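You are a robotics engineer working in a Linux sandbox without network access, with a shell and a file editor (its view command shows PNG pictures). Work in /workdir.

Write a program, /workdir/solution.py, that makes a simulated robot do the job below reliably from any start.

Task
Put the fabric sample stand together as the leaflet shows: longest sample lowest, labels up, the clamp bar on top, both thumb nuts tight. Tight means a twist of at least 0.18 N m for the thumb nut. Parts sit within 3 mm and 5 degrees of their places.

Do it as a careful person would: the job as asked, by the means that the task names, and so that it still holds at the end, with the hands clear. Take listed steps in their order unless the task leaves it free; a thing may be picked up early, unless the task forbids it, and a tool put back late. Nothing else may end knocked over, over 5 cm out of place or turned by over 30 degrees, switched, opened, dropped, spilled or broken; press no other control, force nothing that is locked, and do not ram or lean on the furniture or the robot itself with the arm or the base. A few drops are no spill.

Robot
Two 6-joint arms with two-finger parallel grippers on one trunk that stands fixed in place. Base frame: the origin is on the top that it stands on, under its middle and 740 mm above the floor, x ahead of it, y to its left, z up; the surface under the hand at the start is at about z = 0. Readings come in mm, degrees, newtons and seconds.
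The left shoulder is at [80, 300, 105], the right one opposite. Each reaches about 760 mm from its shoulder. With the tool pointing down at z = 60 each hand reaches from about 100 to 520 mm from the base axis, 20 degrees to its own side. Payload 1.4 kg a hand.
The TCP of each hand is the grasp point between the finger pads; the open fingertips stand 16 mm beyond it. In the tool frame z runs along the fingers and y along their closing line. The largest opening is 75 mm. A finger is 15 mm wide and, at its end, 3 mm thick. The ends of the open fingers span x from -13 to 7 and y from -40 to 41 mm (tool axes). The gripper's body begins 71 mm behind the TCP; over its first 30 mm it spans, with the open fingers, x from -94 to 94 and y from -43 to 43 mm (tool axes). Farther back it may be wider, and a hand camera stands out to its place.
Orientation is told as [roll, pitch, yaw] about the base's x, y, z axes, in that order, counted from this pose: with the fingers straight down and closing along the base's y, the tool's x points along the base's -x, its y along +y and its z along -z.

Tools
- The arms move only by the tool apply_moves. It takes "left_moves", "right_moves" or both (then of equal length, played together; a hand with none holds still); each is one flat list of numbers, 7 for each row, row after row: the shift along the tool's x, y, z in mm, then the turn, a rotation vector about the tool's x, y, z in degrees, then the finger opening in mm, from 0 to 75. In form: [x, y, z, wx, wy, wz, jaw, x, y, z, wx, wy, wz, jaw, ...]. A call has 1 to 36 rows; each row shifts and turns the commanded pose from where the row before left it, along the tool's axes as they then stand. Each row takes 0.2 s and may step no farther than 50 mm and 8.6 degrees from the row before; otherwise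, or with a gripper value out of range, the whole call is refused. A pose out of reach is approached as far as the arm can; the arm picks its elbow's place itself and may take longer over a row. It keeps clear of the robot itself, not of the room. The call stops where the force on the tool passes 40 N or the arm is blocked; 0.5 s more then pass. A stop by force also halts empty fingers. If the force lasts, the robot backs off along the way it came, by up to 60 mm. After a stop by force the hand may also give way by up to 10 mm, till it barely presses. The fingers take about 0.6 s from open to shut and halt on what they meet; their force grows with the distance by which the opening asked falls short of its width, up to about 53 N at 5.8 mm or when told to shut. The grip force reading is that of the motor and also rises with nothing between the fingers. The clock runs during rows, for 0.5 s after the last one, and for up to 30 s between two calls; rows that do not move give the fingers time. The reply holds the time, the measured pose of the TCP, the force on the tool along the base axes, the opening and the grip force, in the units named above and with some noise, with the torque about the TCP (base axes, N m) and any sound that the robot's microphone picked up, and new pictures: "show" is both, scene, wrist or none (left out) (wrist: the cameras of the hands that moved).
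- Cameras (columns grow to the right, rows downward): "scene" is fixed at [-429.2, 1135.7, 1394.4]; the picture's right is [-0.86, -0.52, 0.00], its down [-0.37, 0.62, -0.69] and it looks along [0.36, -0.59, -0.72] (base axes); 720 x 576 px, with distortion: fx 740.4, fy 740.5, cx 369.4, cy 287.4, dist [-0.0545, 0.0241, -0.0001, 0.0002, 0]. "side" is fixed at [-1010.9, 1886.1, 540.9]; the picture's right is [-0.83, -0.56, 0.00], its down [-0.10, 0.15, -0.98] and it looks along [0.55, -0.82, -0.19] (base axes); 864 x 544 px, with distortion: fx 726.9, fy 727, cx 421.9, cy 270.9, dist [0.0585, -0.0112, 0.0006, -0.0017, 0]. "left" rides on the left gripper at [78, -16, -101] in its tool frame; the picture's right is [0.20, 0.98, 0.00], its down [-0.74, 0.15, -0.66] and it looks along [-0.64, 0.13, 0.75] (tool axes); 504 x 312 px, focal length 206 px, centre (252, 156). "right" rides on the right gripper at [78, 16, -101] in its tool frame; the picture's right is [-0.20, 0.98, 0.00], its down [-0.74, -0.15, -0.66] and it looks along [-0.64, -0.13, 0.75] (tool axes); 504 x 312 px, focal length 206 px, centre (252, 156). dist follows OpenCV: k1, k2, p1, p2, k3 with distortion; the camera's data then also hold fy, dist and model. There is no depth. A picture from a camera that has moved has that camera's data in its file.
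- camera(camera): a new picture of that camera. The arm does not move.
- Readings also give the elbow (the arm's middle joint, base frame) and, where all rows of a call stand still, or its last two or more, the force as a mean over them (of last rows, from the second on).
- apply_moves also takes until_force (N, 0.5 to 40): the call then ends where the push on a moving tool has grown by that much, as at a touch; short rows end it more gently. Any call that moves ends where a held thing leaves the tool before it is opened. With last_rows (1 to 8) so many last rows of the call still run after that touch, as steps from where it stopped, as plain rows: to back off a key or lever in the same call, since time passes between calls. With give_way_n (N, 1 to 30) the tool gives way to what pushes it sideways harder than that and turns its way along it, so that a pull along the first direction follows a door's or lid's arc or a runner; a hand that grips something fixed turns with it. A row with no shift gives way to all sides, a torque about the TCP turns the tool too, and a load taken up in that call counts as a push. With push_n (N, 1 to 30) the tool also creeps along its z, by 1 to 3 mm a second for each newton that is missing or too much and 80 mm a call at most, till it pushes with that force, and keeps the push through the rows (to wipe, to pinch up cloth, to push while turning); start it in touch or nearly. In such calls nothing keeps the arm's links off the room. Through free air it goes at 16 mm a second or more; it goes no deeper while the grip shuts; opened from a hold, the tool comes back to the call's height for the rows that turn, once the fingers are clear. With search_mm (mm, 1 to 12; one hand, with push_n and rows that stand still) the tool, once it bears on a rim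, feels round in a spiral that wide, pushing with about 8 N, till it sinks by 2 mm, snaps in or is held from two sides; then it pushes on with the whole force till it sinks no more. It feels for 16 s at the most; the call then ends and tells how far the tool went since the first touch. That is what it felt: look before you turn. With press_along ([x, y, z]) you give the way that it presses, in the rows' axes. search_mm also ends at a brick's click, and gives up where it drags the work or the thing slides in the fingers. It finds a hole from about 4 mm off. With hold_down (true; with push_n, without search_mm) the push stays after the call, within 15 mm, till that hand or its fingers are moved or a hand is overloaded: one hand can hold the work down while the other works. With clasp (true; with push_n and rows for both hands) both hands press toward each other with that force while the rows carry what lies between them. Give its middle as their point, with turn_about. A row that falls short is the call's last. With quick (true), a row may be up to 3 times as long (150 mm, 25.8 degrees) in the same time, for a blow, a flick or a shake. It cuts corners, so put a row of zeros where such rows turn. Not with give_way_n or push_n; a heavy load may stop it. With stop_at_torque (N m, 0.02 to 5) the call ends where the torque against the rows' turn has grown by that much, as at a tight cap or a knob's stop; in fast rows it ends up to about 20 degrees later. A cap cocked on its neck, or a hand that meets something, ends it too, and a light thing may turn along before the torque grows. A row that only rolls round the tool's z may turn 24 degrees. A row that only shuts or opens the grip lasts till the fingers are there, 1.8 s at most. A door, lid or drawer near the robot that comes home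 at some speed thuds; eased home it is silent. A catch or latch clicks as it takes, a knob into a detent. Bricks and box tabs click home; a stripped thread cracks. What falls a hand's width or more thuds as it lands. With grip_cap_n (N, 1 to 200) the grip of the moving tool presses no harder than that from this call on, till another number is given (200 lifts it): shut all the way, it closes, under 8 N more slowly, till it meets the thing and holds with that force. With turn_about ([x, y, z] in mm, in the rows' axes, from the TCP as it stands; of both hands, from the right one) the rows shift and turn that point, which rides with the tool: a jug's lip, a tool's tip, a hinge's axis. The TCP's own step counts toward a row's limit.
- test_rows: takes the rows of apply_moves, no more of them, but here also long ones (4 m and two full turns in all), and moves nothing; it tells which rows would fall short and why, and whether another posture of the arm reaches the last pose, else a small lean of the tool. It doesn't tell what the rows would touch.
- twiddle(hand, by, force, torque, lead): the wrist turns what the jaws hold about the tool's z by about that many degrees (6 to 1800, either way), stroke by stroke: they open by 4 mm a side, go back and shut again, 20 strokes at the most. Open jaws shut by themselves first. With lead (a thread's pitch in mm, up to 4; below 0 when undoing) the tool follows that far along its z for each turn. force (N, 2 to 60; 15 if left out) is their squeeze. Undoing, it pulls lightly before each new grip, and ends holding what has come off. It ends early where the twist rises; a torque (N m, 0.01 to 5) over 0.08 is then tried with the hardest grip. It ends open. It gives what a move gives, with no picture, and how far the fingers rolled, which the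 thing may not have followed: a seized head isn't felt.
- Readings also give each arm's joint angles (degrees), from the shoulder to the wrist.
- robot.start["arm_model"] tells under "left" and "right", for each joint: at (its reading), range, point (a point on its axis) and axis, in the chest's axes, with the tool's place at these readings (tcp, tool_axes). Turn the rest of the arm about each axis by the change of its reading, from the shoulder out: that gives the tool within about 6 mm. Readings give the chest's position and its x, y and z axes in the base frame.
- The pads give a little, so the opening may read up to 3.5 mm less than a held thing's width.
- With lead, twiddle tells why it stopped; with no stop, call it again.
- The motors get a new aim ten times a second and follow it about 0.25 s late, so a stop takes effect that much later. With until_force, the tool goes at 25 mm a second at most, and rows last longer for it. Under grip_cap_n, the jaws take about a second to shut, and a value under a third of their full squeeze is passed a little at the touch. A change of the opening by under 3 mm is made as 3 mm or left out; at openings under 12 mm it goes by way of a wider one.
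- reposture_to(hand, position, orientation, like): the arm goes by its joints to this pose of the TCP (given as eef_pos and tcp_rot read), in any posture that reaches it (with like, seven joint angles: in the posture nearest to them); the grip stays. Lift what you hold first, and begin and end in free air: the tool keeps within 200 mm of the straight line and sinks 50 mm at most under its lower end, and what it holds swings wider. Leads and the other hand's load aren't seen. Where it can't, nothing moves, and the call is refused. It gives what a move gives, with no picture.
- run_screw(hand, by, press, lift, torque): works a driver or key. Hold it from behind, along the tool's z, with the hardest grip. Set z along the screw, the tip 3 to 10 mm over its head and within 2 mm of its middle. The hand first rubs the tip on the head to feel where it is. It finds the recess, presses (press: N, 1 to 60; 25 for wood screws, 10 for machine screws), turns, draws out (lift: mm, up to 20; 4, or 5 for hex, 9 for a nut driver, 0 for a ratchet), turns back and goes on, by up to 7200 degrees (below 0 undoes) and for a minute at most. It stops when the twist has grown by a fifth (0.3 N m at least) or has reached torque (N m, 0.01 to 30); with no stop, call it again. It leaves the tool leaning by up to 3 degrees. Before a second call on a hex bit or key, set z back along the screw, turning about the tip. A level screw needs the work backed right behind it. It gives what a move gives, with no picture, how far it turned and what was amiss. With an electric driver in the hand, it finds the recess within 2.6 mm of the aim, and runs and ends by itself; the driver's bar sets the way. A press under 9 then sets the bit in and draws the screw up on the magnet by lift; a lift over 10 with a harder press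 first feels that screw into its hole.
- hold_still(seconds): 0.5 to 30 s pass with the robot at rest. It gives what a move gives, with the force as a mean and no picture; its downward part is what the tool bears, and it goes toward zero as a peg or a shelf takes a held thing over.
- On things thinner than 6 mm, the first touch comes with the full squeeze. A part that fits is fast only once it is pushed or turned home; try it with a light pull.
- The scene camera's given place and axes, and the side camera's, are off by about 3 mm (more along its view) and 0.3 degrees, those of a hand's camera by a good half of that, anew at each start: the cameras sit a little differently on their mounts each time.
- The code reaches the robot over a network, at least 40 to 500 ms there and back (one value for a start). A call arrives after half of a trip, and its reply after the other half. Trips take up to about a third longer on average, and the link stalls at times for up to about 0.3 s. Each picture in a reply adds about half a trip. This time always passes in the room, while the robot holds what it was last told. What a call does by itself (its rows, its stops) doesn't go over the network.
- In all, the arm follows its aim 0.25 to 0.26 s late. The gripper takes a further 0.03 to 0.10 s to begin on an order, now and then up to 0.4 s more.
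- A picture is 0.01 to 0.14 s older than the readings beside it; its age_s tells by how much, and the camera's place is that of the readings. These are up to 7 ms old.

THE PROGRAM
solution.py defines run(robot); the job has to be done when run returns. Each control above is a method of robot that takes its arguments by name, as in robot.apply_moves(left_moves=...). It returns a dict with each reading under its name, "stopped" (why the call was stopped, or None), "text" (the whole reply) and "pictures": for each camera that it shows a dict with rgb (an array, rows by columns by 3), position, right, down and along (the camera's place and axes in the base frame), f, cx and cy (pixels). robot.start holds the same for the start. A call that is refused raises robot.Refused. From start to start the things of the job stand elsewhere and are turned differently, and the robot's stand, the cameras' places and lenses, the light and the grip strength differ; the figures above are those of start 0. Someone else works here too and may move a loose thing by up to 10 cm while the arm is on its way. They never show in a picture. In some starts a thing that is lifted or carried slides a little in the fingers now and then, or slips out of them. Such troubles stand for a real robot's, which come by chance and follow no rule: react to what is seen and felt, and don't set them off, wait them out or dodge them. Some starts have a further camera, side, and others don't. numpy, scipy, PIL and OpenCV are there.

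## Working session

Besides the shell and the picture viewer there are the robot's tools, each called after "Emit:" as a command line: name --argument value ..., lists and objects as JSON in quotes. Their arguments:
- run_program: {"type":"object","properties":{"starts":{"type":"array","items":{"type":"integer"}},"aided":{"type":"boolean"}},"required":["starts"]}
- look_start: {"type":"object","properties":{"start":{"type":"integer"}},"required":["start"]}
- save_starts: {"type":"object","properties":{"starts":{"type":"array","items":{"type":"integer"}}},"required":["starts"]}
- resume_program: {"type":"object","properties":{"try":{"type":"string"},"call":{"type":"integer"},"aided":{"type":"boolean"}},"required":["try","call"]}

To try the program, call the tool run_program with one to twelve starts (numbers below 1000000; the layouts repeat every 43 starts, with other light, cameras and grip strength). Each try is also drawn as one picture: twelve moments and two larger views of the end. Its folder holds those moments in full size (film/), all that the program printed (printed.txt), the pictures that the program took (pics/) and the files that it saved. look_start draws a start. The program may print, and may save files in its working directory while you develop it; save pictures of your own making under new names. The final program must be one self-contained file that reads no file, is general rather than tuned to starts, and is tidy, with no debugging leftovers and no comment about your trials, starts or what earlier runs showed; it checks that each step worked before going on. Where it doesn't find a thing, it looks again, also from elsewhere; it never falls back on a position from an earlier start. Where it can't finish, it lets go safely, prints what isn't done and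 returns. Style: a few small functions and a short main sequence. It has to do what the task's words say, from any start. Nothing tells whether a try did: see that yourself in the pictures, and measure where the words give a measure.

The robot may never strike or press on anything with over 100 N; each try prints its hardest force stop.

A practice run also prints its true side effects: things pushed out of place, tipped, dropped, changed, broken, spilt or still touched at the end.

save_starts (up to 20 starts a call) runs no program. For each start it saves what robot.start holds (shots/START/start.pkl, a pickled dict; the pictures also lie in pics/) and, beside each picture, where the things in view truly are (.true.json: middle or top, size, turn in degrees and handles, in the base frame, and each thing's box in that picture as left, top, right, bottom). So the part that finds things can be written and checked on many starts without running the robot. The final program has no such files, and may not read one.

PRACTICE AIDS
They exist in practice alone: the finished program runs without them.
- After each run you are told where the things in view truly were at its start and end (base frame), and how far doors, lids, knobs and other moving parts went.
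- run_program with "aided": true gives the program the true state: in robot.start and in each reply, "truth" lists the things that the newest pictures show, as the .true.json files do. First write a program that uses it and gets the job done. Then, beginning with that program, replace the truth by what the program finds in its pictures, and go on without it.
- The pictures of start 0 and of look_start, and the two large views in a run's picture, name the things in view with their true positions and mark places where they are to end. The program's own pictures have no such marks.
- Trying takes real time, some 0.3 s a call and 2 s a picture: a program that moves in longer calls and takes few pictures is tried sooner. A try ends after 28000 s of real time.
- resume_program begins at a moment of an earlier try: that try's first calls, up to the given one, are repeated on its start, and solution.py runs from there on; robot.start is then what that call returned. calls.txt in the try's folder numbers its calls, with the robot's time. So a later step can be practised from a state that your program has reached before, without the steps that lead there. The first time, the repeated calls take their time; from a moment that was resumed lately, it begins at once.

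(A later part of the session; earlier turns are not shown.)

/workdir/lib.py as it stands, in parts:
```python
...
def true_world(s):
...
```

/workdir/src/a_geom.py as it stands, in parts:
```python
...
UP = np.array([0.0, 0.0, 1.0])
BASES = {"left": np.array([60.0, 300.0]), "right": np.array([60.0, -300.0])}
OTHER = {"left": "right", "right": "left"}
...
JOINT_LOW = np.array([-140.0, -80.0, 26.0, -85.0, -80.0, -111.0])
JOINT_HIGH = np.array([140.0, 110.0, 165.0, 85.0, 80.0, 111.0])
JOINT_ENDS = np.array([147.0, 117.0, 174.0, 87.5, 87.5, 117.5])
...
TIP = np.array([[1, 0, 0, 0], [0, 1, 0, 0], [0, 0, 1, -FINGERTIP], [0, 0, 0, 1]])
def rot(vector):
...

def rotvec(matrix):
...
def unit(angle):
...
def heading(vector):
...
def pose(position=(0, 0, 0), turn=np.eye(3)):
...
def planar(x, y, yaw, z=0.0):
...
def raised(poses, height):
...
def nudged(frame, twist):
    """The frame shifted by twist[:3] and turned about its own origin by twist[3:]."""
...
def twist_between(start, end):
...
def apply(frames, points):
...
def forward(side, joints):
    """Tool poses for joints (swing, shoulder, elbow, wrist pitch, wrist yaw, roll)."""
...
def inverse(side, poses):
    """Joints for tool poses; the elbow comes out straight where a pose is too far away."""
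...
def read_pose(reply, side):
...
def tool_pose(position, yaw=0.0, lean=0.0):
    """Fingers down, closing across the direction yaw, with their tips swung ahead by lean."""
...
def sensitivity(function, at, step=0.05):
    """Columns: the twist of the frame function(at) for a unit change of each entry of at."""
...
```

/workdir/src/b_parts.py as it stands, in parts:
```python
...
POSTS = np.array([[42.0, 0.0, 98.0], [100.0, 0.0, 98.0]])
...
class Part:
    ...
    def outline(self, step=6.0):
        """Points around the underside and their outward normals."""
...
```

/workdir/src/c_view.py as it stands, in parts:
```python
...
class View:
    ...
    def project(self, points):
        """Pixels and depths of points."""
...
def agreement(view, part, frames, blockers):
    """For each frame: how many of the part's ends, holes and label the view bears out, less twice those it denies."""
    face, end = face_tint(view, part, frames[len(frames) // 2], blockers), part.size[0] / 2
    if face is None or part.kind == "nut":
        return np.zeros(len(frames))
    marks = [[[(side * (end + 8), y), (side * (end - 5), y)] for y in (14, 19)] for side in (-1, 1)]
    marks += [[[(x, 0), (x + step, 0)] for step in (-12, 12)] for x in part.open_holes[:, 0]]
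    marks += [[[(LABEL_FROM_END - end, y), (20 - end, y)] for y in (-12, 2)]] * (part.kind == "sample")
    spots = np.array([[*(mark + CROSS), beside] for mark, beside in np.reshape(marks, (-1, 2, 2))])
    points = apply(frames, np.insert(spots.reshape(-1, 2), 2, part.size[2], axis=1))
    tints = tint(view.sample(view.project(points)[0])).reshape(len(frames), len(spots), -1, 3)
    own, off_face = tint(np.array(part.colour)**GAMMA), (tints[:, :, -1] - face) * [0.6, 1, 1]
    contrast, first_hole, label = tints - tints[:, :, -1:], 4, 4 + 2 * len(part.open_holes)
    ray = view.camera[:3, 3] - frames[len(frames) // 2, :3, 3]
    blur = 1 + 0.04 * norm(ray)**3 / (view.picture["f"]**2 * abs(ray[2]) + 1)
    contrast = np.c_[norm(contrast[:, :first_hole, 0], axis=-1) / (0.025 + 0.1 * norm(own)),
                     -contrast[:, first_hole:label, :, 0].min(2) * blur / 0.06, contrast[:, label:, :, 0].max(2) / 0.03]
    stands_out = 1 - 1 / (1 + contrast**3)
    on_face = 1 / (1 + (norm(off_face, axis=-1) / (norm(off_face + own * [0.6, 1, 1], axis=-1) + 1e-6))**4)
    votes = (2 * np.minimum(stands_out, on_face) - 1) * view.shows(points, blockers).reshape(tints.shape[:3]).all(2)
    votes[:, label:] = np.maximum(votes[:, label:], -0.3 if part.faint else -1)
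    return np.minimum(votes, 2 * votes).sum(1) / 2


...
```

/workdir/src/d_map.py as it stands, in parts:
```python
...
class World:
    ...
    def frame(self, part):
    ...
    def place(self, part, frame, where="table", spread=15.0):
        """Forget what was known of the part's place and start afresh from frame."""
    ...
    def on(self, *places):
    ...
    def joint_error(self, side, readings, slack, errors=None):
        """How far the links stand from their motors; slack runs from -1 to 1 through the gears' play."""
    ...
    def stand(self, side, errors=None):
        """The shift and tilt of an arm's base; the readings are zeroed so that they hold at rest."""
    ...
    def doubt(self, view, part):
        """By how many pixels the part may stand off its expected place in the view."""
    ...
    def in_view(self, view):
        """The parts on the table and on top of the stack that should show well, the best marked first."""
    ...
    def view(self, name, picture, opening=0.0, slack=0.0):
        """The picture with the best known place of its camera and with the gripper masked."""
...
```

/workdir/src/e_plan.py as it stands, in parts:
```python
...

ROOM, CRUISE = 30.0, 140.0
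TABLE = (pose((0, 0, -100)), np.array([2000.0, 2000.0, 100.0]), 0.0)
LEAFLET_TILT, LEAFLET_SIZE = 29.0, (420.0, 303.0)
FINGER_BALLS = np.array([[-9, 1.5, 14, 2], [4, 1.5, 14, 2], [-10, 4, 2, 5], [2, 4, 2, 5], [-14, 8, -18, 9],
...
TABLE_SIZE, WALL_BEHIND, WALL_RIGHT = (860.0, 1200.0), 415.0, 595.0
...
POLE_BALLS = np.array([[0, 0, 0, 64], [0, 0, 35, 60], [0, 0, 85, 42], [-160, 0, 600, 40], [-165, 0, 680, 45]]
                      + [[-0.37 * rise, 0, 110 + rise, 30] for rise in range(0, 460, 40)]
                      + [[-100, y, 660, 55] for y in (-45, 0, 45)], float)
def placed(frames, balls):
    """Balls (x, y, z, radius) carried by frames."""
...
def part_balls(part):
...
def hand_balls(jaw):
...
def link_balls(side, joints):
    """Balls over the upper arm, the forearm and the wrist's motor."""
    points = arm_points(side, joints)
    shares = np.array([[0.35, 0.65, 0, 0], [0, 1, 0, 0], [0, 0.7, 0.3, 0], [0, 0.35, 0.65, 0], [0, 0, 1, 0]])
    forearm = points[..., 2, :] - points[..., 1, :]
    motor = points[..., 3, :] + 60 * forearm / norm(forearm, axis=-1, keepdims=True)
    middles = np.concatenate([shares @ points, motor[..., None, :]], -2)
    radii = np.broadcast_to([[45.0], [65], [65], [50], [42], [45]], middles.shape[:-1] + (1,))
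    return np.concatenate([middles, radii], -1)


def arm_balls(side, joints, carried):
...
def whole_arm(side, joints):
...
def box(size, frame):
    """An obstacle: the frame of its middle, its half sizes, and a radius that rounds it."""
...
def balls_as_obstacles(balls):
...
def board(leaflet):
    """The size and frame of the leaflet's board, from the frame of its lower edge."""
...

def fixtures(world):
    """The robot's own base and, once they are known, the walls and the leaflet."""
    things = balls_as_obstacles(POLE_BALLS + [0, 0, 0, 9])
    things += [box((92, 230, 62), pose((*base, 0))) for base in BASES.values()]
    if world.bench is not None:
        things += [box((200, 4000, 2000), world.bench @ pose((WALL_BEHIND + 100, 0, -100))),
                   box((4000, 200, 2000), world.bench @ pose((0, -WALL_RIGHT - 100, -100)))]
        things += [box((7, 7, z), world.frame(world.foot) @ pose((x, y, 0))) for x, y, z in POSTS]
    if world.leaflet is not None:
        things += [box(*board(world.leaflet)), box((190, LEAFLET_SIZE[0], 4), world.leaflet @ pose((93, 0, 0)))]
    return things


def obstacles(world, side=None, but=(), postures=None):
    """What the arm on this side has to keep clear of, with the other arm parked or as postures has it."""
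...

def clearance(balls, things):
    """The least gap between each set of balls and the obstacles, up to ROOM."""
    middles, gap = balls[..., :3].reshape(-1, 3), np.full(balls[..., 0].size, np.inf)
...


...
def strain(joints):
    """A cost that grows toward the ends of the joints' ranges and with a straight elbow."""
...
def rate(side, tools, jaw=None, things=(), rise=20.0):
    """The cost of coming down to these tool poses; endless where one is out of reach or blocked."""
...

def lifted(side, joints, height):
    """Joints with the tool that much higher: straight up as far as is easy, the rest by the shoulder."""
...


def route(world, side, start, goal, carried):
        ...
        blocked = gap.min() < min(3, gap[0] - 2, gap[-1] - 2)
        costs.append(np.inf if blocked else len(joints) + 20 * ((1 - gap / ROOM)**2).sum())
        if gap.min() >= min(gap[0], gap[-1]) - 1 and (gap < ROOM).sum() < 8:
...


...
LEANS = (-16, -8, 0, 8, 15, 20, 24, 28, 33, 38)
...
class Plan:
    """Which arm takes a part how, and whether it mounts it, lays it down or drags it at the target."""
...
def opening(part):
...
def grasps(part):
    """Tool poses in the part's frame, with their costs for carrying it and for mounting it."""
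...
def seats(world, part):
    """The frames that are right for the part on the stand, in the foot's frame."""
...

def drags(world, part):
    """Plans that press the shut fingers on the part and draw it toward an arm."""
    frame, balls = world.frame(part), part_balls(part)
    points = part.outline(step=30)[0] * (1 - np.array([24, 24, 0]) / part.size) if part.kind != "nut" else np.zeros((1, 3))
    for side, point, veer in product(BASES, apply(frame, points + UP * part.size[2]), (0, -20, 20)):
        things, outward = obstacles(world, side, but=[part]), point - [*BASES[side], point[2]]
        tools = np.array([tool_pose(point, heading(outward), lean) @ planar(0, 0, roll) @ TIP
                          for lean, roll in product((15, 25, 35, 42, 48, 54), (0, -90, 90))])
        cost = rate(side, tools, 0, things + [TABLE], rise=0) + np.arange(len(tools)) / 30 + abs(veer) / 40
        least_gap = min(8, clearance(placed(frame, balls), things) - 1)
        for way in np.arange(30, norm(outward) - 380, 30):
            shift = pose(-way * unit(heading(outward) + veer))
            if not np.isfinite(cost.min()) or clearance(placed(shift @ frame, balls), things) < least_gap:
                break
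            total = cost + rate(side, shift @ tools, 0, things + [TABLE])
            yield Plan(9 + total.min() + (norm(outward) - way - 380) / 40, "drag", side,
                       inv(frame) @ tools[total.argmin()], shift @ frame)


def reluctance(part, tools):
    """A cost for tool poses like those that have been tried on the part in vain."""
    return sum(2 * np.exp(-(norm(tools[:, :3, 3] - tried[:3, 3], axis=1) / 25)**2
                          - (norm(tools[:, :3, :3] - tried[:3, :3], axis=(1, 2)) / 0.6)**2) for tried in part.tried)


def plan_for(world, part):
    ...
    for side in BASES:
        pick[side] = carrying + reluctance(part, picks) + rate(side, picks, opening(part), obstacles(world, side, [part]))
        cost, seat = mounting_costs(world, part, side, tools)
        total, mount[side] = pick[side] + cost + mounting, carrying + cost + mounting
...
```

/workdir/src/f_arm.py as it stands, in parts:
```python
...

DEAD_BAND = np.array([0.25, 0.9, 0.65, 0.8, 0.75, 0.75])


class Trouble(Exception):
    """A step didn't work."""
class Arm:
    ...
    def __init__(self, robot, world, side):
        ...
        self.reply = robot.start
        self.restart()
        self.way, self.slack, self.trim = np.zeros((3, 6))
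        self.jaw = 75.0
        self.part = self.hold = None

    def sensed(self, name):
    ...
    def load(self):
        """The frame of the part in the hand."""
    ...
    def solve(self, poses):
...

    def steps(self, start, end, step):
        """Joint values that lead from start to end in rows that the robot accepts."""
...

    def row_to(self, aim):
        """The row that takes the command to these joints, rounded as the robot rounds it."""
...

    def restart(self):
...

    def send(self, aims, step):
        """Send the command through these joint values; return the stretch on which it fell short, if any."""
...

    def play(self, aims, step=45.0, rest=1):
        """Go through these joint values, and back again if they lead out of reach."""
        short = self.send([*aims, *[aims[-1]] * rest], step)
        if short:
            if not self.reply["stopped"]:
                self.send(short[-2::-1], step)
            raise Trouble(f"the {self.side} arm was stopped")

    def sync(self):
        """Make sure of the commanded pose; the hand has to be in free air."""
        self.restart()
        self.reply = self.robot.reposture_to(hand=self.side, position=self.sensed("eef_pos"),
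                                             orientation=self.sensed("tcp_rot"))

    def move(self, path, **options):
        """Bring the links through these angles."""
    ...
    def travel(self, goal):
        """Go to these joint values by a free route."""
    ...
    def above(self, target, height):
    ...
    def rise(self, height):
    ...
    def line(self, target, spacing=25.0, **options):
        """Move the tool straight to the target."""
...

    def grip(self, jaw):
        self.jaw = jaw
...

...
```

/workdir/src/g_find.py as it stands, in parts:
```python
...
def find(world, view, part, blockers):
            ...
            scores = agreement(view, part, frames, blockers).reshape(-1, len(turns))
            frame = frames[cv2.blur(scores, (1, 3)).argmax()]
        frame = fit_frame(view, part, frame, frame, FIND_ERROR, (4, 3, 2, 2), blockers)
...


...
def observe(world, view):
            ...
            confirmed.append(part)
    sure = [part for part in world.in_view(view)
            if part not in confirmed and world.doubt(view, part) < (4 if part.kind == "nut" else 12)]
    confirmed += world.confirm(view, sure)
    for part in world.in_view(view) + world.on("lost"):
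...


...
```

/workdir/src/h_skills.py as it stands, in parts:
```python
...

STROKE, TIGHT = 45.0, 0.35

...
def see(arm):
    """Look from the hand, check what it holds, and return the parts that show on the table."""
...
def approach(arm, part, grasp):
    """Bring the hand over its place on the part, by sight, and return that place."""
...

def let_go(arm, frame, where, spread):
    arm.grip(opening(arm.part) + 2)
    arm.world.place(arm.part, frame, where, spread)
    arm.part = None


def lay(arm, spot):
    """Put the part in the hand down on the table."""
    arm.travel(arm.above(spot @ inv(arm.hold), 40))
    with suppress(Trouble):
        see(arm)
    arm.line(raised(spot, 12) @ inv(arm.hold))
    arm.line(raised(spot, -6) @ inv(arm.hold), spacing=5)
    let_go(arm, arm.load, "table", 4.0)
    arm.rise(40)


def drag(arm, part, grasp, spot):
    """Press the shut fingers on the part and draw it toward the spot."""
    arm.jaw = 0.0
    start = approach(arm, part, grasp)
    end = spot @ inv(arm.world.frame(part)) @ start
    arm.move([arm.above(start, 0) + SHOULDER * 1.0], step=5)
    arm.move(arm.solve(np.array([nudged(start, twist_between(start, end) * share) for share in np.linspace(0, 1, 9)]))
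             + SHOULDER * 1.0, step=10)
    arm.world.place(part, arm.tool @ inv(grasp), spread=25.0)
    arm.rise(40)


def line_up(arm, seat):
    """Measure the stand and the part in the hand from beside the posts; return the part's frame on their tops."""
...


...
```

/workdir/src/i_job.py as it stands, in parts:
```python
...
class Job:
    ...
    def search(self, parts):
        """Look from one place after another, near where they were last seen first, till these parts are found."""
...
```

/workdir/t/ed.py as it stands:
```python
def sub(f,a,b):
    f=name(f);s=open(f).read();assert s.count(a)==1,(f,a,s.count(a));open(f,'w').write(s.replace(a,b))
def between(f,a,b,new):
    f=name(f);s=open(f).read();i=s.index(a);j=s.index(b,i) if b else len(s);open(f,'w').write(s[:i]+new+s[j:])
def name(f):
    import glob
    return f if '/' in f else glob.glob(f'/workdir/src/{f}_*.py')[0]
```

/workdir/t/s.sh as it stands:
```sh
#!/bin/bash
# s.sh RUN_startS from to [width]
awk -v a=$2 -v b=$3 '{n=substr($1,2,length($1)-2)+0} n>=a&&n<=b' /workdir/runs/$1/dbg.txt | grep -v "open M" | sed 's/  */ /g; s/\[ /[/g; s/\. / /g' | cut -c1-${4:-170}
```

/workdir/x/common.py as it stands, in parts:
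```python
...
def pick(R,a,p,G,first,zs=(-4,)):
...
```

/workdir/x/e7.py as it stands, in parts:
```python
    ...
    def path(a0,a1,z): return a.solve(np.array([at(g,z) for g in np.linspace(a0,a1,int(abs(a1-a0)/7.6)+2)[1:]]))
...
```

View /workdir/v/m.png

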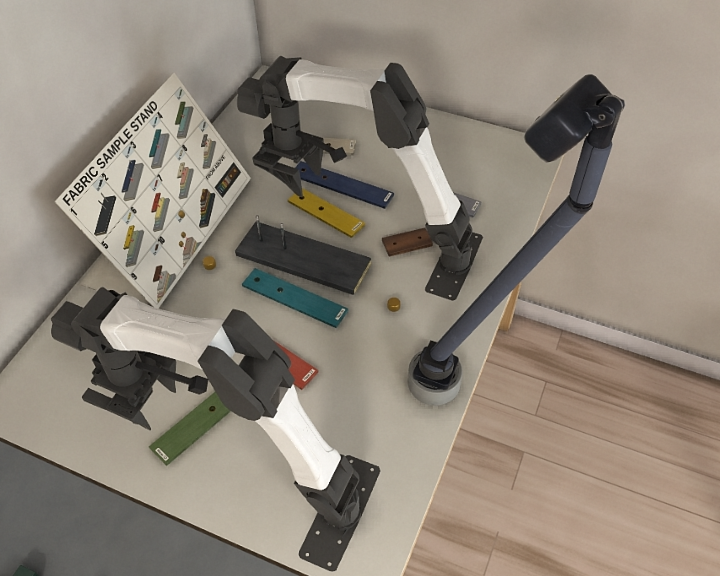

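```bash
cd /workdir && export OMP_NUM_THREADS=1 OPENBLAS_NUM_THREADS=1; python3 - <<'E'
import sys;sys.path.insert(0,'t')
from ed import *
sub('e','''    """Balls over the upper arm, the forearm and the wrist's motor."""''','''    """Balls over the elbow, the forearm and the wrist's motor."""''')
sub('e','[[0.35, 0.65, 0, 0], [0, 1, 0, 0],','[[0, 1, 0, 0],')
sub('e','[[45.0], [65], [65], [50], [42], [45]]','[[65.0], [65], [50], [42], [45]]')
E
cat > t/keep.py <<'E'
import sys,re;sys.path.insert(0,'/workdir')
from lib import *
np.set_printoptions(precision=0)
for f in sorted(glob.glob(f'runs/{sys.argv[1]}_*/log.pkl')):
    L=pickle.load(open(f,'rb'));C={};Q={}
    for e in L:
        r=e['reply']
        for side in BASES:
            if e['name']=='start' or e['name']=='reposture_to' and e['kw']['hand']==side: C[side]=read_pose(r,side)
            if side+'_moves' in e.get('kw',{}) and e['name']=='apply_moves':
                rows=np.reshape(e['kw'][side+'_moves'],(-1,7));P=[C[side]]
                for w in rows: C[side]=C[side]@pose(w[:3],rot(w[3:6]));P.append(C[side])
                q=inverse(side,np.array(P));B=arm_balls(side,q,hand_balls(rows[-1,6] if rows[-1,6] else r[side+'_width']))
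                G=dict(pole=balls_as_obstacles(POLE_BALLS+[0,0,0,9]),base=[box((92,230,62),pose((*b,0))) for b in BASES.values()],own=balls_as_obstacles(np.array([[*BASES[side],100,80],[*BASES[side],170,45]])),other=balls_as_obstacles(whole_arm(OTHER[side],inverse(OTHER[side],read_pose(r,OTHER[side])))))
                g={k:clearance(B,v) for k,v in G.items()}
                m=re.search(r'row (\d+): the arm would meet',r['text'])
                if m:
                    k=int(m[1]);k0=min(g,key=lambda x:g[x][k]);print(f[9:17],e['n'],'REFUSED',k,k0,g[k0][k-1:k+1],'ball',np.argmin([clearance(b[None],G[k0]) for b in B[k]]),apply(P[k],[[0,0,16]])[0])
                else:
                    k0=min(g,key=lambda x:g[x].min());k=g[k0].argmin()
                    if g[k0].min()<12: print(f[9:17],e['n'],'ok',k0,g[k0].min().round(),'ball',np.argmin([clearance(b[None],G[k0]) for b in B[k]]),apply(P[k],[[0,0,16]])[0])
                if r['stopped'] or 'out of reach' in r['text']: C[side]=read_pose(r,side)
E
python3 t/keep.py 031 | awk '!($1=="start259" && $2>569)' | head -70
```

```text
start259 149 ok pole 10.0 ball 6 [137. -37. -12.]
start259 150 ok pole 10.0 ball 6 [137. -37. -12.]
start259 200 ok own 12.0 ball 32 [ 156. -417.    8.]
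start259 201 ok own 6.0 ball 32 [ 156. -417.   -9.]
start259 202 ok own 6.0 ball 32 [ 156. -417.   -9.]
start259 204 ok own 6.0 ball 32 [ 156. -417.   -9.]
start259 542 ok other 8.0 ball 19 [ 91. 191.  83.]
start259 544 ok base -3.0 ball 0 [ 98. 193.  52.]
start259 546 REFUSED 1 base [-1. -3.] ball 0 [ 90. 193.  38.]
start259 547 REFUSED 1 base [-3. -1.] ball 0 [ 93. 191.  18.]
start259 548 ok base -3.0 ball 0 [ 96. 193.  49.]
start259 550 ok base 10.0 ball 0 [ 96. 190.  68.]
start259 552 ok base -3.0 ball 0 [ 93. 193.  44.]
start259 554 REFUSED 1 base [-3. -5.] ball 0 [ 99. 199.  53.]
start259 555 REFUSED 1 base [-1. -1.] ball 0 [ 92. 192.  19.]
start259 556 ok base -1.0 ball 0 [ 95. 192.  47.]
start259 560 ok base 2.0 ball 0 [ 99. 189.  30.]
start259 562 ok base 0.0 ball 0 [ 99. 191.  46.]
start259 563 ok base 1.0 ball 10 [ 93. 189.  -0.]
start259 564 ok base -6.0 ball 10 [ 93. 189.  -0.]
start259 566 REFUSED 2 base [-6. -6.] ball 10 [ 93. 193.  24.]
start259 567 REFUSED 1 base [-7. -8.] ball 0 [ 96. 194.  25.]
start259 568 REFUSED 1 base [-6. -8.] ball 0 [ 95. 194.  26.]
start259 569 REFUSED 1 base [-6. -8.] ball 0 [ 96. 195.  26.]
start262 65 ok base -0.0 ball 18 [124. 151.  -9.]
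start262 66 ok base -1.0 ball 18 [124. 151.  -9.]
start262 68 ok base -1.0 ball 18 [124. 151.  -9.]
start262 261 ok pole 9.0 ball 32 [ 97. -87.  -9.]
start262 262 ok pole 9.0 ball 32 [ 97. -87.  -9.]
start262 264 ok pole 9.0 ball 32 [ 97. -87.  -9.]
start272 48 ok pole 10.0 ball 9 [ 98. -66.  34.]
start272 50 ok pole 10.0 ball 9 [ 98. -66.  34.]
start272 80 ok pole 8.0 ball 0 [ 93. -46.  37.]
start272 82 ok pole 8.0 ball 0 [ 93. -46.  37.]
start272 96 ok pole 8.0 ball 9 [111. -79.  31.]
start272 98 ok pole 8.0 ball 9 [111. -79.  31.]
start272 113 ok base 12.0 ball 19 [144. -84. -10.]
start272 129 ok pole 9.0 ball 7 [107.  84.  14.]
start272 130 ok pole 2.0 ball 7 [106.  82.  -5.]
start272 131 ok pole 10.0 ball 7 [106.  82.  -5.]
start272 133 ok pole 10.0 ball 7 [106.  82.  -5.]
start272 223 ok pole 6.0 ball 7 [110.  85.  -3.]
start272 275 ok pole 9.0 ball 22 [171. -44.  -8.]
start272 276 ok pole 9.0 ball 22 [171. -44.  -8.]
start272 277 ok pole 9.0 ball 22 [171. -44.  -8.]
start272 305 ok own 8.0 ball 32 [ 210. -297.   22.]
start272 307 ok own 1.0 ball 32 [ 209. -295.    7.]
start272 308 ok own -5.0 ball 32 [ 208. -295.  -12.]
start272 309 ok own -5.0 ball 32 [ 208. -295.  -12.]
start272 311 ok own -5.0 ball 32 [ 208. -295.  -12.]
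start276 96 ok other 1.0 ball 9 [168. 222.  52.]
start276 98 ok other -8.0 ball 9 [167. 220.  18.]
start276 99 REFUSED 1 other [-8. -9.] ball 9 [167. 220.  11.]
start276 100 REFUSED 1 other [ -2. -11.] ball 9 [168. 222.   2.]
start276 101 ok other -2.0 ball 9 [173. 222.  26.]
start276 103 ok other 5.0 ball 9 [170. 219.  58.]
start276 107 ok base 5.0 ball 4 [164. 184.  19.]
start276 108 ok base -4.0 ball 6 [164. 183.   0.]
start276 109 ok base 4.0 ball 6 [164. 183.   0.]
start276 111 ok base 4.0 ball 6 [164. 183.   0.]
start276 463 ok base 9.0 ball 32 [ 147. -135.    3.]
start276 464 ok base 9.0 ball 32 [ 147. -135.    3.]
start276 466 ok base 9.0 ball 32 [ 147. -135.    3.]
start286 246 ok own 7.0 ball 32 [ 206. -283.   -8.]
start286 247 ok own 7.0 ball 32 [ 206. -283.   -8.]
start286 249 ok own 7.0 ball 32 [ 206. -283.   -8.]
start292 115 ok own 1.0 ball 7 [183. 264.  86.]
start292 117 ok own -1.0 ball 7 [187. 266.  55.]
start292 119 ok own 1.0 ball 7 [184. 267.  24.]
start292 120 ok own 5.0 ball 7 [184. 272.   7.]
```

```bash
cd /workdir && export OMP_NUM_THREADS=1 OPENBLAS_NUM_THREADS=1; cat > t/q.py <<'E'
import sys;sys.path.insert(0,'/workdir')
import lib
from lib import *
lib.LEANS=(-30,-24,-16, -8, 0, 8, 15, 20, 24, 28, 33, 38,42,45)
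np.set_printoptions(precision=0)
for s,k in ((37,10),(37,9),(1,10),(1,9),(34,9),(34,10)):
    w=true_world(s);p=w.parts[k]
    for q in w.parts[1:9]: w.place(q,w.frame(w.foot)@seats(w,q)[0],'stand')
    tools=grasps(p)[0];picks=w.frame(p)@tools;print(s,w.state[p.slot])
    for side in BASES:
        j=inverse(side,picks);ok=np.isfinite(strain(j))
        for op in (44,38):
            g=np.where(ok,clearance(arm_balls(side,j,hand_balls(op)),obstacles(w,side,[p])),-99)
            i=np.argsort(-g)[:4]
            if g.max()<30: print('  ',side,op,[(int(g[k]),k//len(lib.LEANS)*15,lib.LEANS[k%len(lib.LEANS)],round(float(strain(j[k])),1)) for k in map(int,i)])
E
python3 t/q.py
```

```text
37 [127. 241.  79.]
   left 44 [(-10, 240, -30, 0.1), (-13, 225, -30, 0.1), (-14, 255, -30, 0.1), (-16, 270, -30, 0.1)]
   left 38 [(-10, 240, -30, 0.1), (-13, 225, -30, 0.1), (-14, 255, -30, 0.1), (-16, 210, -30, 0.1)]
   right 44 [(2, 255, -30, 0.7), (2, 75, 45, 0.7), (2, 75, 42, 0.9), (-1, 60, 45, 0.1)]
   right 38 [(3, 75, 45, 0.7), (3, 75, 42, 0.9), (2, 255, -30, 0.7), (0, 60, 45, 0.1)]
37 [544.  92.   0.]
   left 44 [(18, 90, -8, 1.2), (18, 345, 15, 0.6), (17, 270, 28, 0.5), (17, 285, 45, 0.1)]
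   left 38 [(21, 90, -8, 1.2), (20, 90, -16, 0.7), (20, 270, 33, 0.3), (20, 270, 38, 0.2)]
   right 44 [(-10, 60, 42, 0.2), (-10, 75, 42, 0.6), (-11, 60, 38, 0.5), (-12, 60, 45, 0.0)]
   right 38 [(-10, 60, 42, 0.2), (-10, 75, 42, 0.6), (-11, 60, 38, 0.5), (-12, 60, 45, 0.0)]
1 [502.  55. 153.]
   right 44 [(10, 0, -30, 1.2), (9, 180, 45, 1.0), (5, 195, 33, 0.6), (5, 195, 38, 0.2)]
   right 38 [(13, 0, -30, 1.2), (12, 180, 45, 1.0), (8, 195, 33, 0.6), (7, 195, 38, 0.2)]
1 [102. 182. -99.]
   left 44 [(10, 45, -30, 0.0), (5, 30, -30, 0.0), (5, 60, -30, 0.0), (5, 30, -24, 0.0)]
   left 38 [(8, 45, -30, 0.0), (4, 30, -30, 0.0), (4, 45, -24, 0.0), (4, 30, -24, 0.0)]
   right 44 [(8, 225, 45, 0.0), (8, 225, 42, 0.0), (8, 225, 38, 0.0), (8, 225, 33, 0.0)]
   right 38 [(6, 225, 45, 0.0), (6, 225, 42, 0.0), (6, 225, 38, 0.0), (5, 225, 33, 0.0)]
34 [  95.  -51. -157.]
   left 44 [(28, 135, -30, 0.3), (27, 135, -24, 0.1), (26, 120, -24, 0.5), (22, 150, -30, 0.1)]
   left 38 [(28, 135, -30, 0.3), (27, 135, -24, 0.1), (26, 120, -24, 0.5), (23, 150, -30, 0.1)]
   right 44 [(28, 135, -30, 0.2), (27, 120, -30, 0.4), (27, 135, -24, 0.2), (26, 120, -24, 0.4)]
   right 38 [(28, 135, -30, 0.2), (27, 120, -30, 0.4), (27, 135, -24, 0.2), (26, 120, -24, 0.4)]
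34 [329.  16. 169.]
```

```bash
cd /workdir && export OMP_NUM_THREADS=1 OPENBLAS_NUM_THREADS=1; cp -r src src_bak_1300; python3 - <<'E'
import sys;sys.path.insert(0,'t')
from ed import *
between('e','def fixtures(world):','def clearance(','''def trunk():
    return balls_as_obstacles(POLE_BALLS + [0, 0, 0, 9]) + [box(BASE_SIZE, pose((*base, 0))) for base in BASES.values()]


def limbs(side, postures):
    """What an arm can meet of itself and of the other arm."""
    own_shoulder = [[*BASES[side], 100, 80], [*BASES[side], 170, 45]]
    return balls_as_obstacles(np.r_[own_shoulder, whole_arm(OTHER[side], postures[OTHER[side]])])


def fixtures(world):
    """The robot's trunk and, once they are known, the walls, the posts and the leaflet."""
    things = trunk()
    if world.bench is not None:
        things += [box((200, 4000, 2000), world.bench @ pose((WALL_BEHIND + 100, 0, -100))),
                   box((4000, 200, 2000), world.bench @ pose((0, -WALL_RIGHT - 100, -100)))]
        things += [box((7, 7, z), world.frame(world.foot) @ pose((x, y, 0))) for x, y, z in POSTS]
    if world.leaflet is not None:
        things += [box(*board(world.leaflet)), box((190, LEAFLET_SIZE[0], 4), world.leaflet @ pose((93, 0, 0)))]
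    return things


def obstacles(world, side=None, but=(), postures=None):
    """What the arm on this side has to keep clear of, with the other arm parked or as postures has it."""
    things = fixtures(world) + (limbs(side, postures or world.parked) if side else [])
    return things + [box(part.size, world.frame(part)) for part in world.on("table", "stand") if part not in but]


''')
sub('e','ROOM, CRUISE = 30.0, 140.0\n','ROOM, CRUISE = 30.0, 140.0\nBASE_SIZE = (92, 230, 62)\n')
sub('e','''def lifted(side''','''def crowding(world, side, tools, jaw):
    """A cost for poses near the robot's own body, which it keeps clear of by the readings of its motors."""
    joints = inverse(side, inv(world.stand(side)) @ tools)
    balls = arm_balls(side, joints - world.joint_error(side, joints, 0), hand_balls(jaw))
    gap = clearance(balls, trunk() + limbs(side, world.parked))
    return np.where(gap < -3, np.inf, 2 * np.maximum(0, 1 - gap / 15)**2)


def lifted(side''')
sub('e','''        costs.append(np.inf if blocked else len(joints) + 20 * ((1 - gap / ROOM)**2).sum())''','''        costs.append(np.inf if blocked else len(joints) + (20 * (1 - gap / ROOM)**2 + 200 * (1 - gap / ROOM)**5).sum())''')
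between('e','def drags(','def reluctance','''def drags(world, part):
    """Plans that press the shut fingers on the part and draw it toward an arm."""
    frame, balls = world.frame(part), part_balls(part)
    points, swings = part.outline(step=30)[0] * (1 - np.array([28, 28, 0]) / part.size), (0,)
    if part.kind == "nut":
        points, swings = np.zeros((1, 3)), range(-90, 91, 30)
    hands = np.array([tool_pose((0, 0, 0), swing, lean) @ planar(-5, 0, roll) @ TIP
                      for lean, swing, roll in product((15, 25, 35, 42, 48, 54), swings, (0, -90, 90))])
    for side, point in product(BASES, apply(frame, points + UP * part.size[2])):
        things, outward = obstacles(world, side, but=[part]), point - [*BASES[side], point[2]]
        tools = pose(point, rot(UP * heading(outward))) @ hands
        cost = rate(side, tools, 0, things + [TABLE], rise=0) + crowding(world, side, tools, 0) + hands[:, 2, 2] + 1
        cost += reluctance(part, tools)
        least_gap = min(8, clearance(placed(frame, balls), things) - 1)
        for veer in (0, -20, 20) if np.isfinite(cost.min()) else ():
            for way in np.arange(30, norm(outward) - 380, 30):
                shift = pose(-way * unit(heading(outward) + veer))
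                if clearance(placed(shift @ frame, balls), things) < least_gap:
                    break
                total = cost + rate(side, shift @ tools, 0, things + [TABLE]) + abs(veer) / 40
                yield Plan(9 + total.min() + (norm(outward) - way - 380) / 40, "drag", side,
                           inv(frame) @ tools[total.argmin()], shift @ frame)


''')
sub('e','''        pick[side] = carrying + reluctance(part, picks) + rate(side, picks, opening(part), obstacles(world, side, [part]))
''','''        pick[side] = rate(side, picks, opening(part), obstacles(world, side, but=[part]))
        pick[side] += carrying + reluctance(part, picks) + crowding(world, side, picks, opening(part))
''')
between('f','    def steps(self','    def row_to(','''    def spaced(self, aims, step):
        """Joint values that lead from the command through the aims in rows that the robot accepts."""
        path = [self.aim]
        for aim in aims:
            for count in range(1, 200):
                joints = np.linspace(path[-1], aim, count + 1)
                poses = forward(self.side, joints)
                rows = inv(poses[:-1]) @ poses[1:]
                if norm(rows[:, :3, 3], axis=1).max() <= step and norm(rotvec(rows[:, :3, :3]), axis=1).max() <= 8.4:
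                    break
            path += list(joints[1:])
        return np.array(path[1:])

    def kept_clear(self, aims):
        """The aims, pushed aside where the robot would refuse them as too near to its own body."""
        body, hand = trunk() + limbs(self.side, self.world.postures), hand_balls(max(self.jaw, self.sensed("width")))
        pushes = np.array([pose(2 * unit(angle)) for angle in range(0, 360, 45)])
        for _ in range(4 + self.margin):
            near = np.flatnonzero(clearance(arm_balls(self.side, aims, hand), body) < self.margin - 1)
            if len(near):
                options = inverse(self.side, pushes[:, None] @ forward(self.side, aims[near]))
                best = clearance(arm_balls(self.side, options, hand), body).argmax(0)
                aims[near] = options[best, range(len(near))]
        return aims

''')
between('f','    def send(self','    def sync(','''    def play(self, aims, step=45.0, rest=1):
        """Send the command through these joint values."""
        aims = self.spaced(np.clip([*aims, *[aims[-1]] * rest], -JOINT_ENDS, JOINT_ENDS), step)
        aims = self.spaced(self.kept_clear(aims), step + 3)
        for stretch in np.array_split(aims, -(-len(aims) // 36)):
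            rows = [number for aim in stretch for number in self.row_to(aim)]
            self.reply = self.robot.apply_moves(**{self.side + "_moves": rows})
            self.world.postures[self.side] = self.readings
            if self.reply["stopped"] or "out of reach" in self.reply["text"]:
                self.restart()
                self.margin += 6 * ("would meet" in self.reply["text"])
                raise Trouble(f"the {self.side} arm was stopped")

''')
sub('f','''        self.jaw = 75.0
''','''        self.jaw, self.margin = 75.0, 0
''')
sub('f','''        self.restart()
        self.reply = self.robot.reposture_to(''','''        self.restart()
        self.margin = 0
        self.reply = self.robot.reposture_to(''')
sub('f','''    def grip(self''','''    def pressing(self, target, force):
        """Joints that make the tool press down with this force where it is held at the target."""
        joints = self.solve(target)
        return joints - force * SOFTNESS * sensitivity(lambda joints: forward(self.side, joints), joints)[2]

    def grip(self''')
sub('f','0.75, 0.75])\n','0.75, 0.75])\nSOFTNESS = np.array([0.041, 0.041, 0.041, 0.16, 0.16, 0.16])\n')
between('h','def drag(arm','def line_up','''def drag(arm, part, grasp, spot):
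    """Press the shut fingers on the part and draw it toward the spot."""
    arm.jaw = 0.0
    part.tried += (arm.world.frame(part) @ grasp,)
    start = approach(arm, part, grasp)
    shift = twist_between(arm.world.frame(part), spot) * [1, 1, 0, 0, 0, 0]
    arm.move([arm.pressing(start, PRESS)], step=5, rest=2)
    arm.move([arm.pressing(nudged(start, shift * share), PRESS) for share in np.linspace(0, 1, 9)], step=10)
    arm.world.place(part, arm.tool @ inv(grasp), spread=25.0)
    arm.rise(40)


''')
sub('h','STROKE, TIGHT = 45.0, 0.35','STROKE, TIGHT, PRESS = 45.0, 0.35, 5.0')
between('h','def let_go(','def drag(','''def let_go(arm, frame, where, spread):
    part, arm.part = arm.part, None
    arm.world.place(part, frame, where, spread)
    arm.grip(opening(part) + 2)


def lay(arm, spot):
    """Put the part in the hand down on the table."""
    arm.travel(arm.above(spot @ inv(arm.hold), 40))
    with suppress(Trouble):
        see(arm)
    if not np.isfinite(strain(arm.solve(spot @ inv(arm.hold)) * 0.97)):
        raise Trouble(f"the {arm.part.name} can't be laid down there as it is held")
    arm.line(raised(spot, 12) @ inv(arm.hold))
    arm.line(raised(spot, -6) @ inv(arm.hold), spacing=5)
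    let_go(arm, arm.load, "table", 4.0)
    arm.rise(40)


''')
sub('c','''-contrast[:, first_hole:label, :, 0].min(2) * blur / 0.06, contrast[:, label:, :, 0].max(2) / 0.03]''','''np.maximum(-holes, holes / 2).max(2) * blur / 0.06, contrast[:, label:, :, 0].max(2) / 0.03]''')
sub('c','''    contrast = np.c_[norm(''','''    holes = contrast[:, first_hole:label, :, 0]
    contrast = np.c_[norm(''')
sub('g','''            frame = frames[cv2.blur(scores, (1, 3)).argmax()]''','''            frame = frames[(cv2.blur(scores, (1, 3)) - np.array(turns) / 900).argmax()]''')
sub('g','''    sure = [part for part in world.in_view(view)
            if part not in confirmed and world.doubt(view, part) < (4 if part.kind == "nut" else 12)]
''','''    pixels_per_mm = {part: view.picture["f"] / view.project(world.frame(part)[:3, 3])[1] for part in world.in_view(view)}
    sure = [part for part, scale in pixels_per_mm.items()
            if part not in confirmed and world.doubt(view, part) < (min(8 * scale, 12) if part.kind == "nut" else 12)]
''')
E
grep -n "def lay" -A14 src/h_skills.py | head -3; t/s.sh 031_start296 296 325; python3 t/calls.py 031_start296 308 316 | sed 's/  */ /g'
```

```text
91:def lay(arm, spot):
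92-    """Put the part in the hand down on the table."""
93-    arm.travel(arm.above(spot @ inv(arm.hold), 40))
[297] let go [411.3 -78.4 61 0.7] [412.8 -79.4 59.8 -0 ] [([414.0, -80.0, 64.0], -89.0, 0)]
[299] PLAN t=769 grey sample [146.3 -409 0 -82.1] ('lay', 'right', 3.0, array([25., 0., 0., 180.]), 16, array([290., -450., 0., -40.]))
[301] obs right dcam 1.4 0.3 grey | lost 
[303] obs right dcam 0.3 0.0 grey | lost 
[304] over [-0.4 -0.5 14.6 0.1 0 -0 ] [146.4 -409 0 -82.3] [([148.0, -409.0, 4.0], -172.0, 0)]
[306] grip 48.8 57.3 tip [148.7 -431.7 0.7] F [-2.6, -2.4, 7.4] M [-0.08, 0.0, -0.07]
[307] held d [-0.5 -0.3 1.1 0.1 -0.3 0.4] [29 1.] holes 2 tip [23.6 0.1 -1 ] load [145.3 -408.7 1.1 -81.9] [([146.0, -409.0, 5.0], -172.0, 0)]
[310] held d [1.9 -0.3 -12.4 -0.1 -15.4 0.2] [34 1.] holes 2 tip [24.4 0.2 5.1] load [292.1 -451.6 25.7 -39.4] [([294.0, -451.0, 30.0], -129.0, 17)]
[310] obs right dcam 0.0 0.0 | lost 
[312] let go [302.8 -459.6 -3 -40.1] [302.8 -459.6 -3 -40.1] [([305.0, -459.0, 4.0], -130.0, 1)]
[313] STOP stopped in row 1 (right hand): the force on the tool passed its limit at 40 N (the readings are from after the stop); the commanded pose is now the measured on
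[313] TROUBLE the right arm was stopped
[317] HELD-BAD d [-0.1 -0.6 2 -0 0.5 0.1] [49 0.1] holes 0 tip [24.4 0.8 3.4] load [316.7 -475.5 40.5 40 ] [([305.0, -459.0, 4.0], -130.0, 0)]
[317] TROUBLE the grey sample doesn't show in the hand as it should
[319] let go [314.2 -476.8 3.4 40.8] [314.2 -476.8 3.4 40.8] [([305.0, -459.0, 4.0], -130.0, 0)]
[321] PLAN t=803 grey sample [314.2 -476.8 0 40.8] ('mount', 'right', 0.5, array([-12.5, 0 , 0 , 180 ]), 15, array([60 , 0 , 67.8, 0 ]))
[323] REPLACE grey sample [-10 16.1 -81.4]
[323] obs right dcam 0.3 0.1 beig grey clam | lost 
[323] TROUBLE the grey sample has been moved
[325] PLAN t=809 grey sample [303.9 -460.4 0 -40.2] ('mount', 'right', 0.2, array([-12.5, 0 , 0 , 180 ]), 15, array([60 , 0 , 67.8, 0 ]))
308 r 6 cmd [ 146. -433. 48.4] tip [ 144. -431.6 41.7] q [-65.4 1.4 123.7 69.8 3.6 -13.3] dq [ 0.1 -0.9 -1. 1.1 0.4 0.6] F [0.8, -0.3, -1.4] 48.8 
309 r 9 cmd [ 305.2 -469.1 38.7] tip [ 307.3 -467.1 40. ] q [-34.5 30.8 85.1 77.8 0.1 -2.5] dq [-0.2 1.4 -1.2 1.3 -0.5 0.6] F [-0.4, 1.7, -1.3] 48.8 
311 r 4 cmd [ 325. -481.2 -3.4] tip [ 319.9 -477.7 6.6] q [-35.6 49.5 67.7 88.7 1.6 -1.7] dq [-0.4 1.7 -1. -1.2 0.8 0.7] F [-3.3, 2.7, 2.1] 48.8 
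312 r 5 cmd [ 310.2 -470.7 -14.7] tip [ 319.3 -477.5 5.7] q [-35.7 49.7 67.7 88.7 1.8 -1.6] dq [-0.3 2.7 2.3 -1.3 0.7 0.6] F [3.7, -2.6, 12.7] 48.8 
313 r 3 cmd [ 310.2 -470.7 -14.7] tip [ 317.7 -474.5 3.8] q [-35.5 49.8 68.4 88.7 2. -1.7] dq [-0.4 2.6 1.6 -1.2 0.4 0.6] F [-0.7, 0.6, 0.4] 66.7 STOP
314 r 10 cmd [ 333.6 -485.5 107.7] tip [ 333.9 -484.7 101.6] q [-35.4 31.1 68.5 88.1 2.3 -1.4] dq [-0.4 -1.6 0.6 -0.6 0.5 0.4] F [2.0, -0.6, 0.5] 69.6 
316 r 14 cmd [ 336.2 -460. 40.3] tip [ 337.4 -459.2 46.3] q [-10.5 33.4 88.1 78.3 -24.8 48. ] dq [ 0.3 1.1 0.6 -0.5 -0.9 0.6] F [0.6, 0.0, 0.4] 69.6 
```

```bash
cd /workdir && export OMP_NUM_THREADS=1 OPENBLAS_NUM_THREADS=1; grep -h "END t" runs/029_*/dbg.txt runs/031_*/dbg.txt | sed 's/.*clock//; s/array//g; s/  */ /g; s/[][()]//g' | cut -c1-120; cat t/low.py | head -30; python3 t/low.py 031 | tail -30 | cut -c1-200
```

```text
 943.5 'left',  0.4, 0.3, 1.2, -3.8, -2. , 0.6, 'right',  0.3, 0.3, 0. , 1.1, -1.6, -2.5
 1316.2 'left', -0.2, 0.4, 0.3, 1.6, 0.5, -1.2, 'right', -0.1, 0.6, 0.4, 2.8, 0.5, 3.1
 1211.9 'left', 0.1, 0. , 1.1, 2.7, 0.5, 4.8, 'right', -0.2, -0. , -0.7, 2.7, 1.2, 0.7
 1132.6 'left',  0.5, 0.5, 0. , 1.2, -1.7, 0.1, 'right', -0.2, 0.2, 0.1, -0.7, 1. , 0. 
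 1944.9 'left', -0.1, 0.2, -0.4, 2.4, 0.1, 1.9, 'right',  0. , 1.1, -0.1, 0.8, 0.1, -1.7
 1404.2 'left', -0.3, 0.6, 0.2, 0. , 0.9, -0.9, 'right',  0.2, 0.7, 0.2, 0.5, 0.1, -1.1
 1140.8 'left',  0.3, 0.1, 0.5, -0.4, -1.6, -3.8, 'right', -0.1, 0.6, -0.1, 3.7, -0.5, -1. 
 1204.9 'left', -0. , 0.7, -0. , 3.9, -2.7, 6.4, 'right',  0.3, 0.8, 0.4, -3. , -1.4, -2. 
 1398.4 'left', -0.1, 0.5, -0.1, -0.4, 0.5, 1. , 'right', -0.8, 1. , -0.2, 1.7, 3.5, 0.3
 1612.5 'left',  0.2, 0.6, -0.3, -0.1, -0.2, -0.7, 'right',  0.2, 0.3, -0.4, 2.7, 0.8, -2.2
 1563.0 'left', -0.4, 0.7, 0.4, 2.6, 0.1, -2.4, 'right',  0.2, 0.5, 0.7, 3.6, -0.8, -1.2
 255.3 'left', -0.7, 0.9, 0.4, 1.6, 2.6, 0.5, 'right', -0.1, 1. , 0.5, 0.1, 0.6, -1. 
 1097.9 'left',  0.5, 0.1, 1.3, -4. , -2.1, 0.5, 'right',  0.4, 0.3, -0. , 1.2, -1.5, -2.5
 1354.6 'left',  0.5, 0.4, -0.3, 1.5, -1.8, 0.1, 'right', -0.1, 0.1, 0.2, -0.7, 1.1, 0.4
 618.6 'left', -0.1, 0.3, -0.3, 2.4, -0.2, 1.5, 'right', -0.1, 1.1, 0. , 0.8, -0. , -2. 
 1402.6 'left', -0.2, 0.6, 0.8, -1.5, 1.1, -0.9, 'right', -0.2, 0. , 0.2, -1.3, 1.1, 2. 
 1428.4 'left',  0.1, 0.2, -0.6, -4.3, -1.7, -2.2, 'right',  0.3, 0.6, -0.1, 5.6, -1.3, -0.3
 1345.5 'left', -0.1, 0. , -0.5, 0.1, 0.2, 1. , 'right', -0.8, 1.1, -0.1, 1.6, 3.5, 0.4
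 1641.9 'left', -0.3, 0.7, -0.6, -3. , -0.9, -0.6, 'right', -0.6, 0.7, 0.4, 0.7, 2.8, -3.1
 1315.6 'left',  0.1, 0.4, 0.7, -0.7, 1. , -2.5, 'right',  0.2, 0.8, -0.2, 0.1, 0.4, 2.7
 646.3 'left', -0.3, 0.6, 0.4, 2.4, 0.2, -2.7, 'right',  0.3, 0.5, -0.2, 4.3, -1. , -1.3
 652.0 'left',  0. , -0. , -0.2, -0.8, -0.3, 2.6, 'right',  0.5, 0.9, 0.7, 1.3, -2.6, -3.1
 1411.1 'left', -0.3, 0.6, -0.5, -1.6, 0.8, -2.2, 'right', -0. , 0.5, 0.2, 1. , 0.4, -2.4
 1385.0 'left', -0.4, 0.7, -0.2, 2.4, 2.7, 0.6, 'right',  0.1, 1.1, 0.1, 0.2, 0.6, -0.8
import re,glob,sys
for d in sorted(glob.glob(f'runs/{sys.argv[1]}*')):
    o=[];taps=0
    for l in open(d+'/dbg.txt'):
        m=re.match(r'\[(\d+)\]',l)
        if not m: continue
        n=int(m[1])
        if ' tap ' in l: taps+=1
        if 'threaded' in l:
            w=l.split();t0=n;name=w[2][0]+':'+w[3][:4]
            if 'None' in l[:60]: o.append(f'{name} X');t0=None
            else: tilt=re.findall(r', (\d+)\)',l)
        if ('let go' in l or 'sticks' in l) and taps and t0:
            o.append(f"{name} {taps-1}"+(f"/{(n-t0)//2-1}t{tilt[0]}" if 'firs' not in name and 'seco' not in name else '')+('!' if 'sticks' in l else ''));taps=0
    print(d[-3:],' '.join(f'{x:13s}' for x in o))
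259 r:navy 1/4t2  r:teal 1/0t3  l:gree 1/2t2! r:gree 1/1t2  l:yell 1/0t2  l:red 1/0t2   r:beig 1/3t3  l:grey X      l:grey 15/0t2 r:clam 1/2t3  l:firs 1     
262 r:navy 7/0t2  r:teal 2/0t3  l:gree 10/0t2 r:yell 2/0t3  l:red 2/0t3   r:beig 3/0t3  l:grey 1/0t2  l:clam 2/2t3  l:firs 1      l:seco 2     
264 r:navy 1/0t3  r:teal 1/0t3  r:gree 1/0t3  r:yell 1/0t4  r:red 1/1t4   r:beig 1/0t4  r:grey 1/0t4 
270 l:navy 1/0t3  l:teal 1/0t3  l:gree 1/0t4  l:yell 1/0t3  l:red 1/0t3   l:beig 1/0t3  l:grey 1/0t3  l:clam 1/1t3  l:firs 1      l:seco 8     
272 r:navy 1/1t2  r:teal 1/0t2  r:gree 6/0t3  r:yell 1/0t4  r:red 1/1t2   r:beig 2/0t1  r:grey 2/1t2  r:clam 2/0t2  r:firs 1      r:seco 6     
276 r:navy 1/0t3  r:teal 2/0t2  r:gree 1/0t3  r:yell 1/0t3  r:red 3/0t2   r:beig 1/3t2  r:grey 1/0t3  r:clam 1/1t3  r:firs 1      r:seco X      r:seco 28    
284 r:navy 1/1t2  r:teal 1/0t2  r:gree 1/3t3  r:yell 1/0t4  r:red 1/0t3   r:beig 1/3t3 
286 r:navy 1/2t3  r:teal 1/0t2  r:gree 1/0t2  r:yell 1/0t2  r:red 1/0t2   r:beig 1/0t3  r:grey 1/0t3  r:clam 2/0t2  r:firs 1      r:seco 1     
292 r:navy 1/1t1! r:navy 1/0t2  r:teal 2/0t3  r:gree 1/0t2  r:yell 1/0t3  r:red 1/0t3  
295 r:navy 1/0t3  l:teal 1/0t2  r:gree 1/0t2  r:yell 1/0t3  l:red 3/2t2   l:beig 1/5t2! l:beig 1/2t3  r:grey 5/0t2  l:clam 2/0t2 
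296 r:navy 1/0t3  r:teal 2/10t2! r:teal 1/0t2  r:gree 1/3t3  r:yell 1/0t4  l:red 1/10t2  r:beig 1/1t2  r:grey 1/6t3  r:clam 5/0t3  l:firs 1      l:seco 3     
298 r:navy 1/0t1  r:teal 1/0t2  r:gree 1/5t2  r:yell 2/0t2  r:red 1/6t2   r:beig 1/0t2  r:grey 1/1t2  r:clam 6/0t2  l:firs 1      r:seco 3     
```

```bash
cd /workdir && export OMP_NUM_THREADS=1 OPENBLAS_NUM_THREADS=1; python3 - <<'E'
import sys;sys.path.insert(0,'t')
from ed import *
sub('h','if not np.isfinite(strain(arm.solve(spot @ inv(arm.hold)) * 0.97)):','if np.isinf(strain(arm.solve(spot @ inv(arm.hold)))):')
sub('a','JOINT_HIGH = np.array([140.0, 110.0, 165.0, 85.0,','JOINT_HIGH = np.array([140.0, 110.0, 165.0, 83.5,')
E
grep -B1 "sticks" runs/031_*/dbg.txt | sed 's/  */ /g; s/runs.//' | cut -c1-220; cat > t/stick.py <<'E'
import sys;sys.path.insert(0,'/workdir')
from lib import *
np.set_printoptions(precision=1)
L=pickle.load(open(f'runs/{sys.argv[1]}/log.pkl','rb'));a,b=map(int,sys.argv[2:4]);size=int(sys.argv[4])
for e in L:
    r=e['reply'];n=e.get('n',0)
    if a<=n<=b and 'truth' in r and e['name']=='apply_moves':
        side='left' if 'left_moves' in e['kw'] else 'right';T=read_pose(r,side)
        t=[t for t in r['truth'] if t['size'][1]==size];f=[t for t in r['truth'] if t['size'][1]==280]
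        print(n,len(e['kw'][side+'_moves'])//7,apply(T,[[0,0,16]])[0],r[side+'_tcp_rot'],r[side+'_ft_force'],r[side+'_moment'],[(x['centre'],x['yaw'],x['tilt']) for x in t+f])
E

```

```text
031_start259/dbg.txt-[96] threaded left green sample [-0.3 0.1 0.1] q [-47.1 40.5 53.4 71.7 16.7 45.2] load [381.7 -29. 93.4 0.1] [([382.0, -30.0, 97.0], -90.0, 2)]
031_start259/dbg.txt:[102] TROUBLE the green sample sticks on the posts
--
031_start292/dbg.txt-[39] threaded right navy sample [ 0.6 -0. -4. ] q [25.9 13.8 92.5 57.9 6.3 18.9] load [ 383. -155.5 88.3 45.2] [([384.0, -156.0, 93.0], -44.0, 1)]
031_start292/dbg.txt:[43] TROUBLE the navy sample sticks on the posts
--
031_start295/dbg.txt-[189] threaded left beige sample [-0.1 -0.3 -0.7] q [-40.9 35.2 62. 70.4 12.9 40. ] load [412.4 19. 88.2 0.1] [([414.0, 20.0, 92.0], -90.0, 2)]
031_start295/dbg.txt:[201] TROUBLE the beige sample sticks on the posts
--
031_start296/dbg.txt-[67] threaded right teal sample [-0.4 -0.2 -1.3] q [ 35. 23.3 80.6 61.9 -10.9 -33. ] load [369.9 -78.4 90.1 -0.1] [([372.0, -79.0, 94.0], -90.0, 2)]
031_start296/dbg.txt:[90] TROUBLE the teal sample sticks on the posts
```

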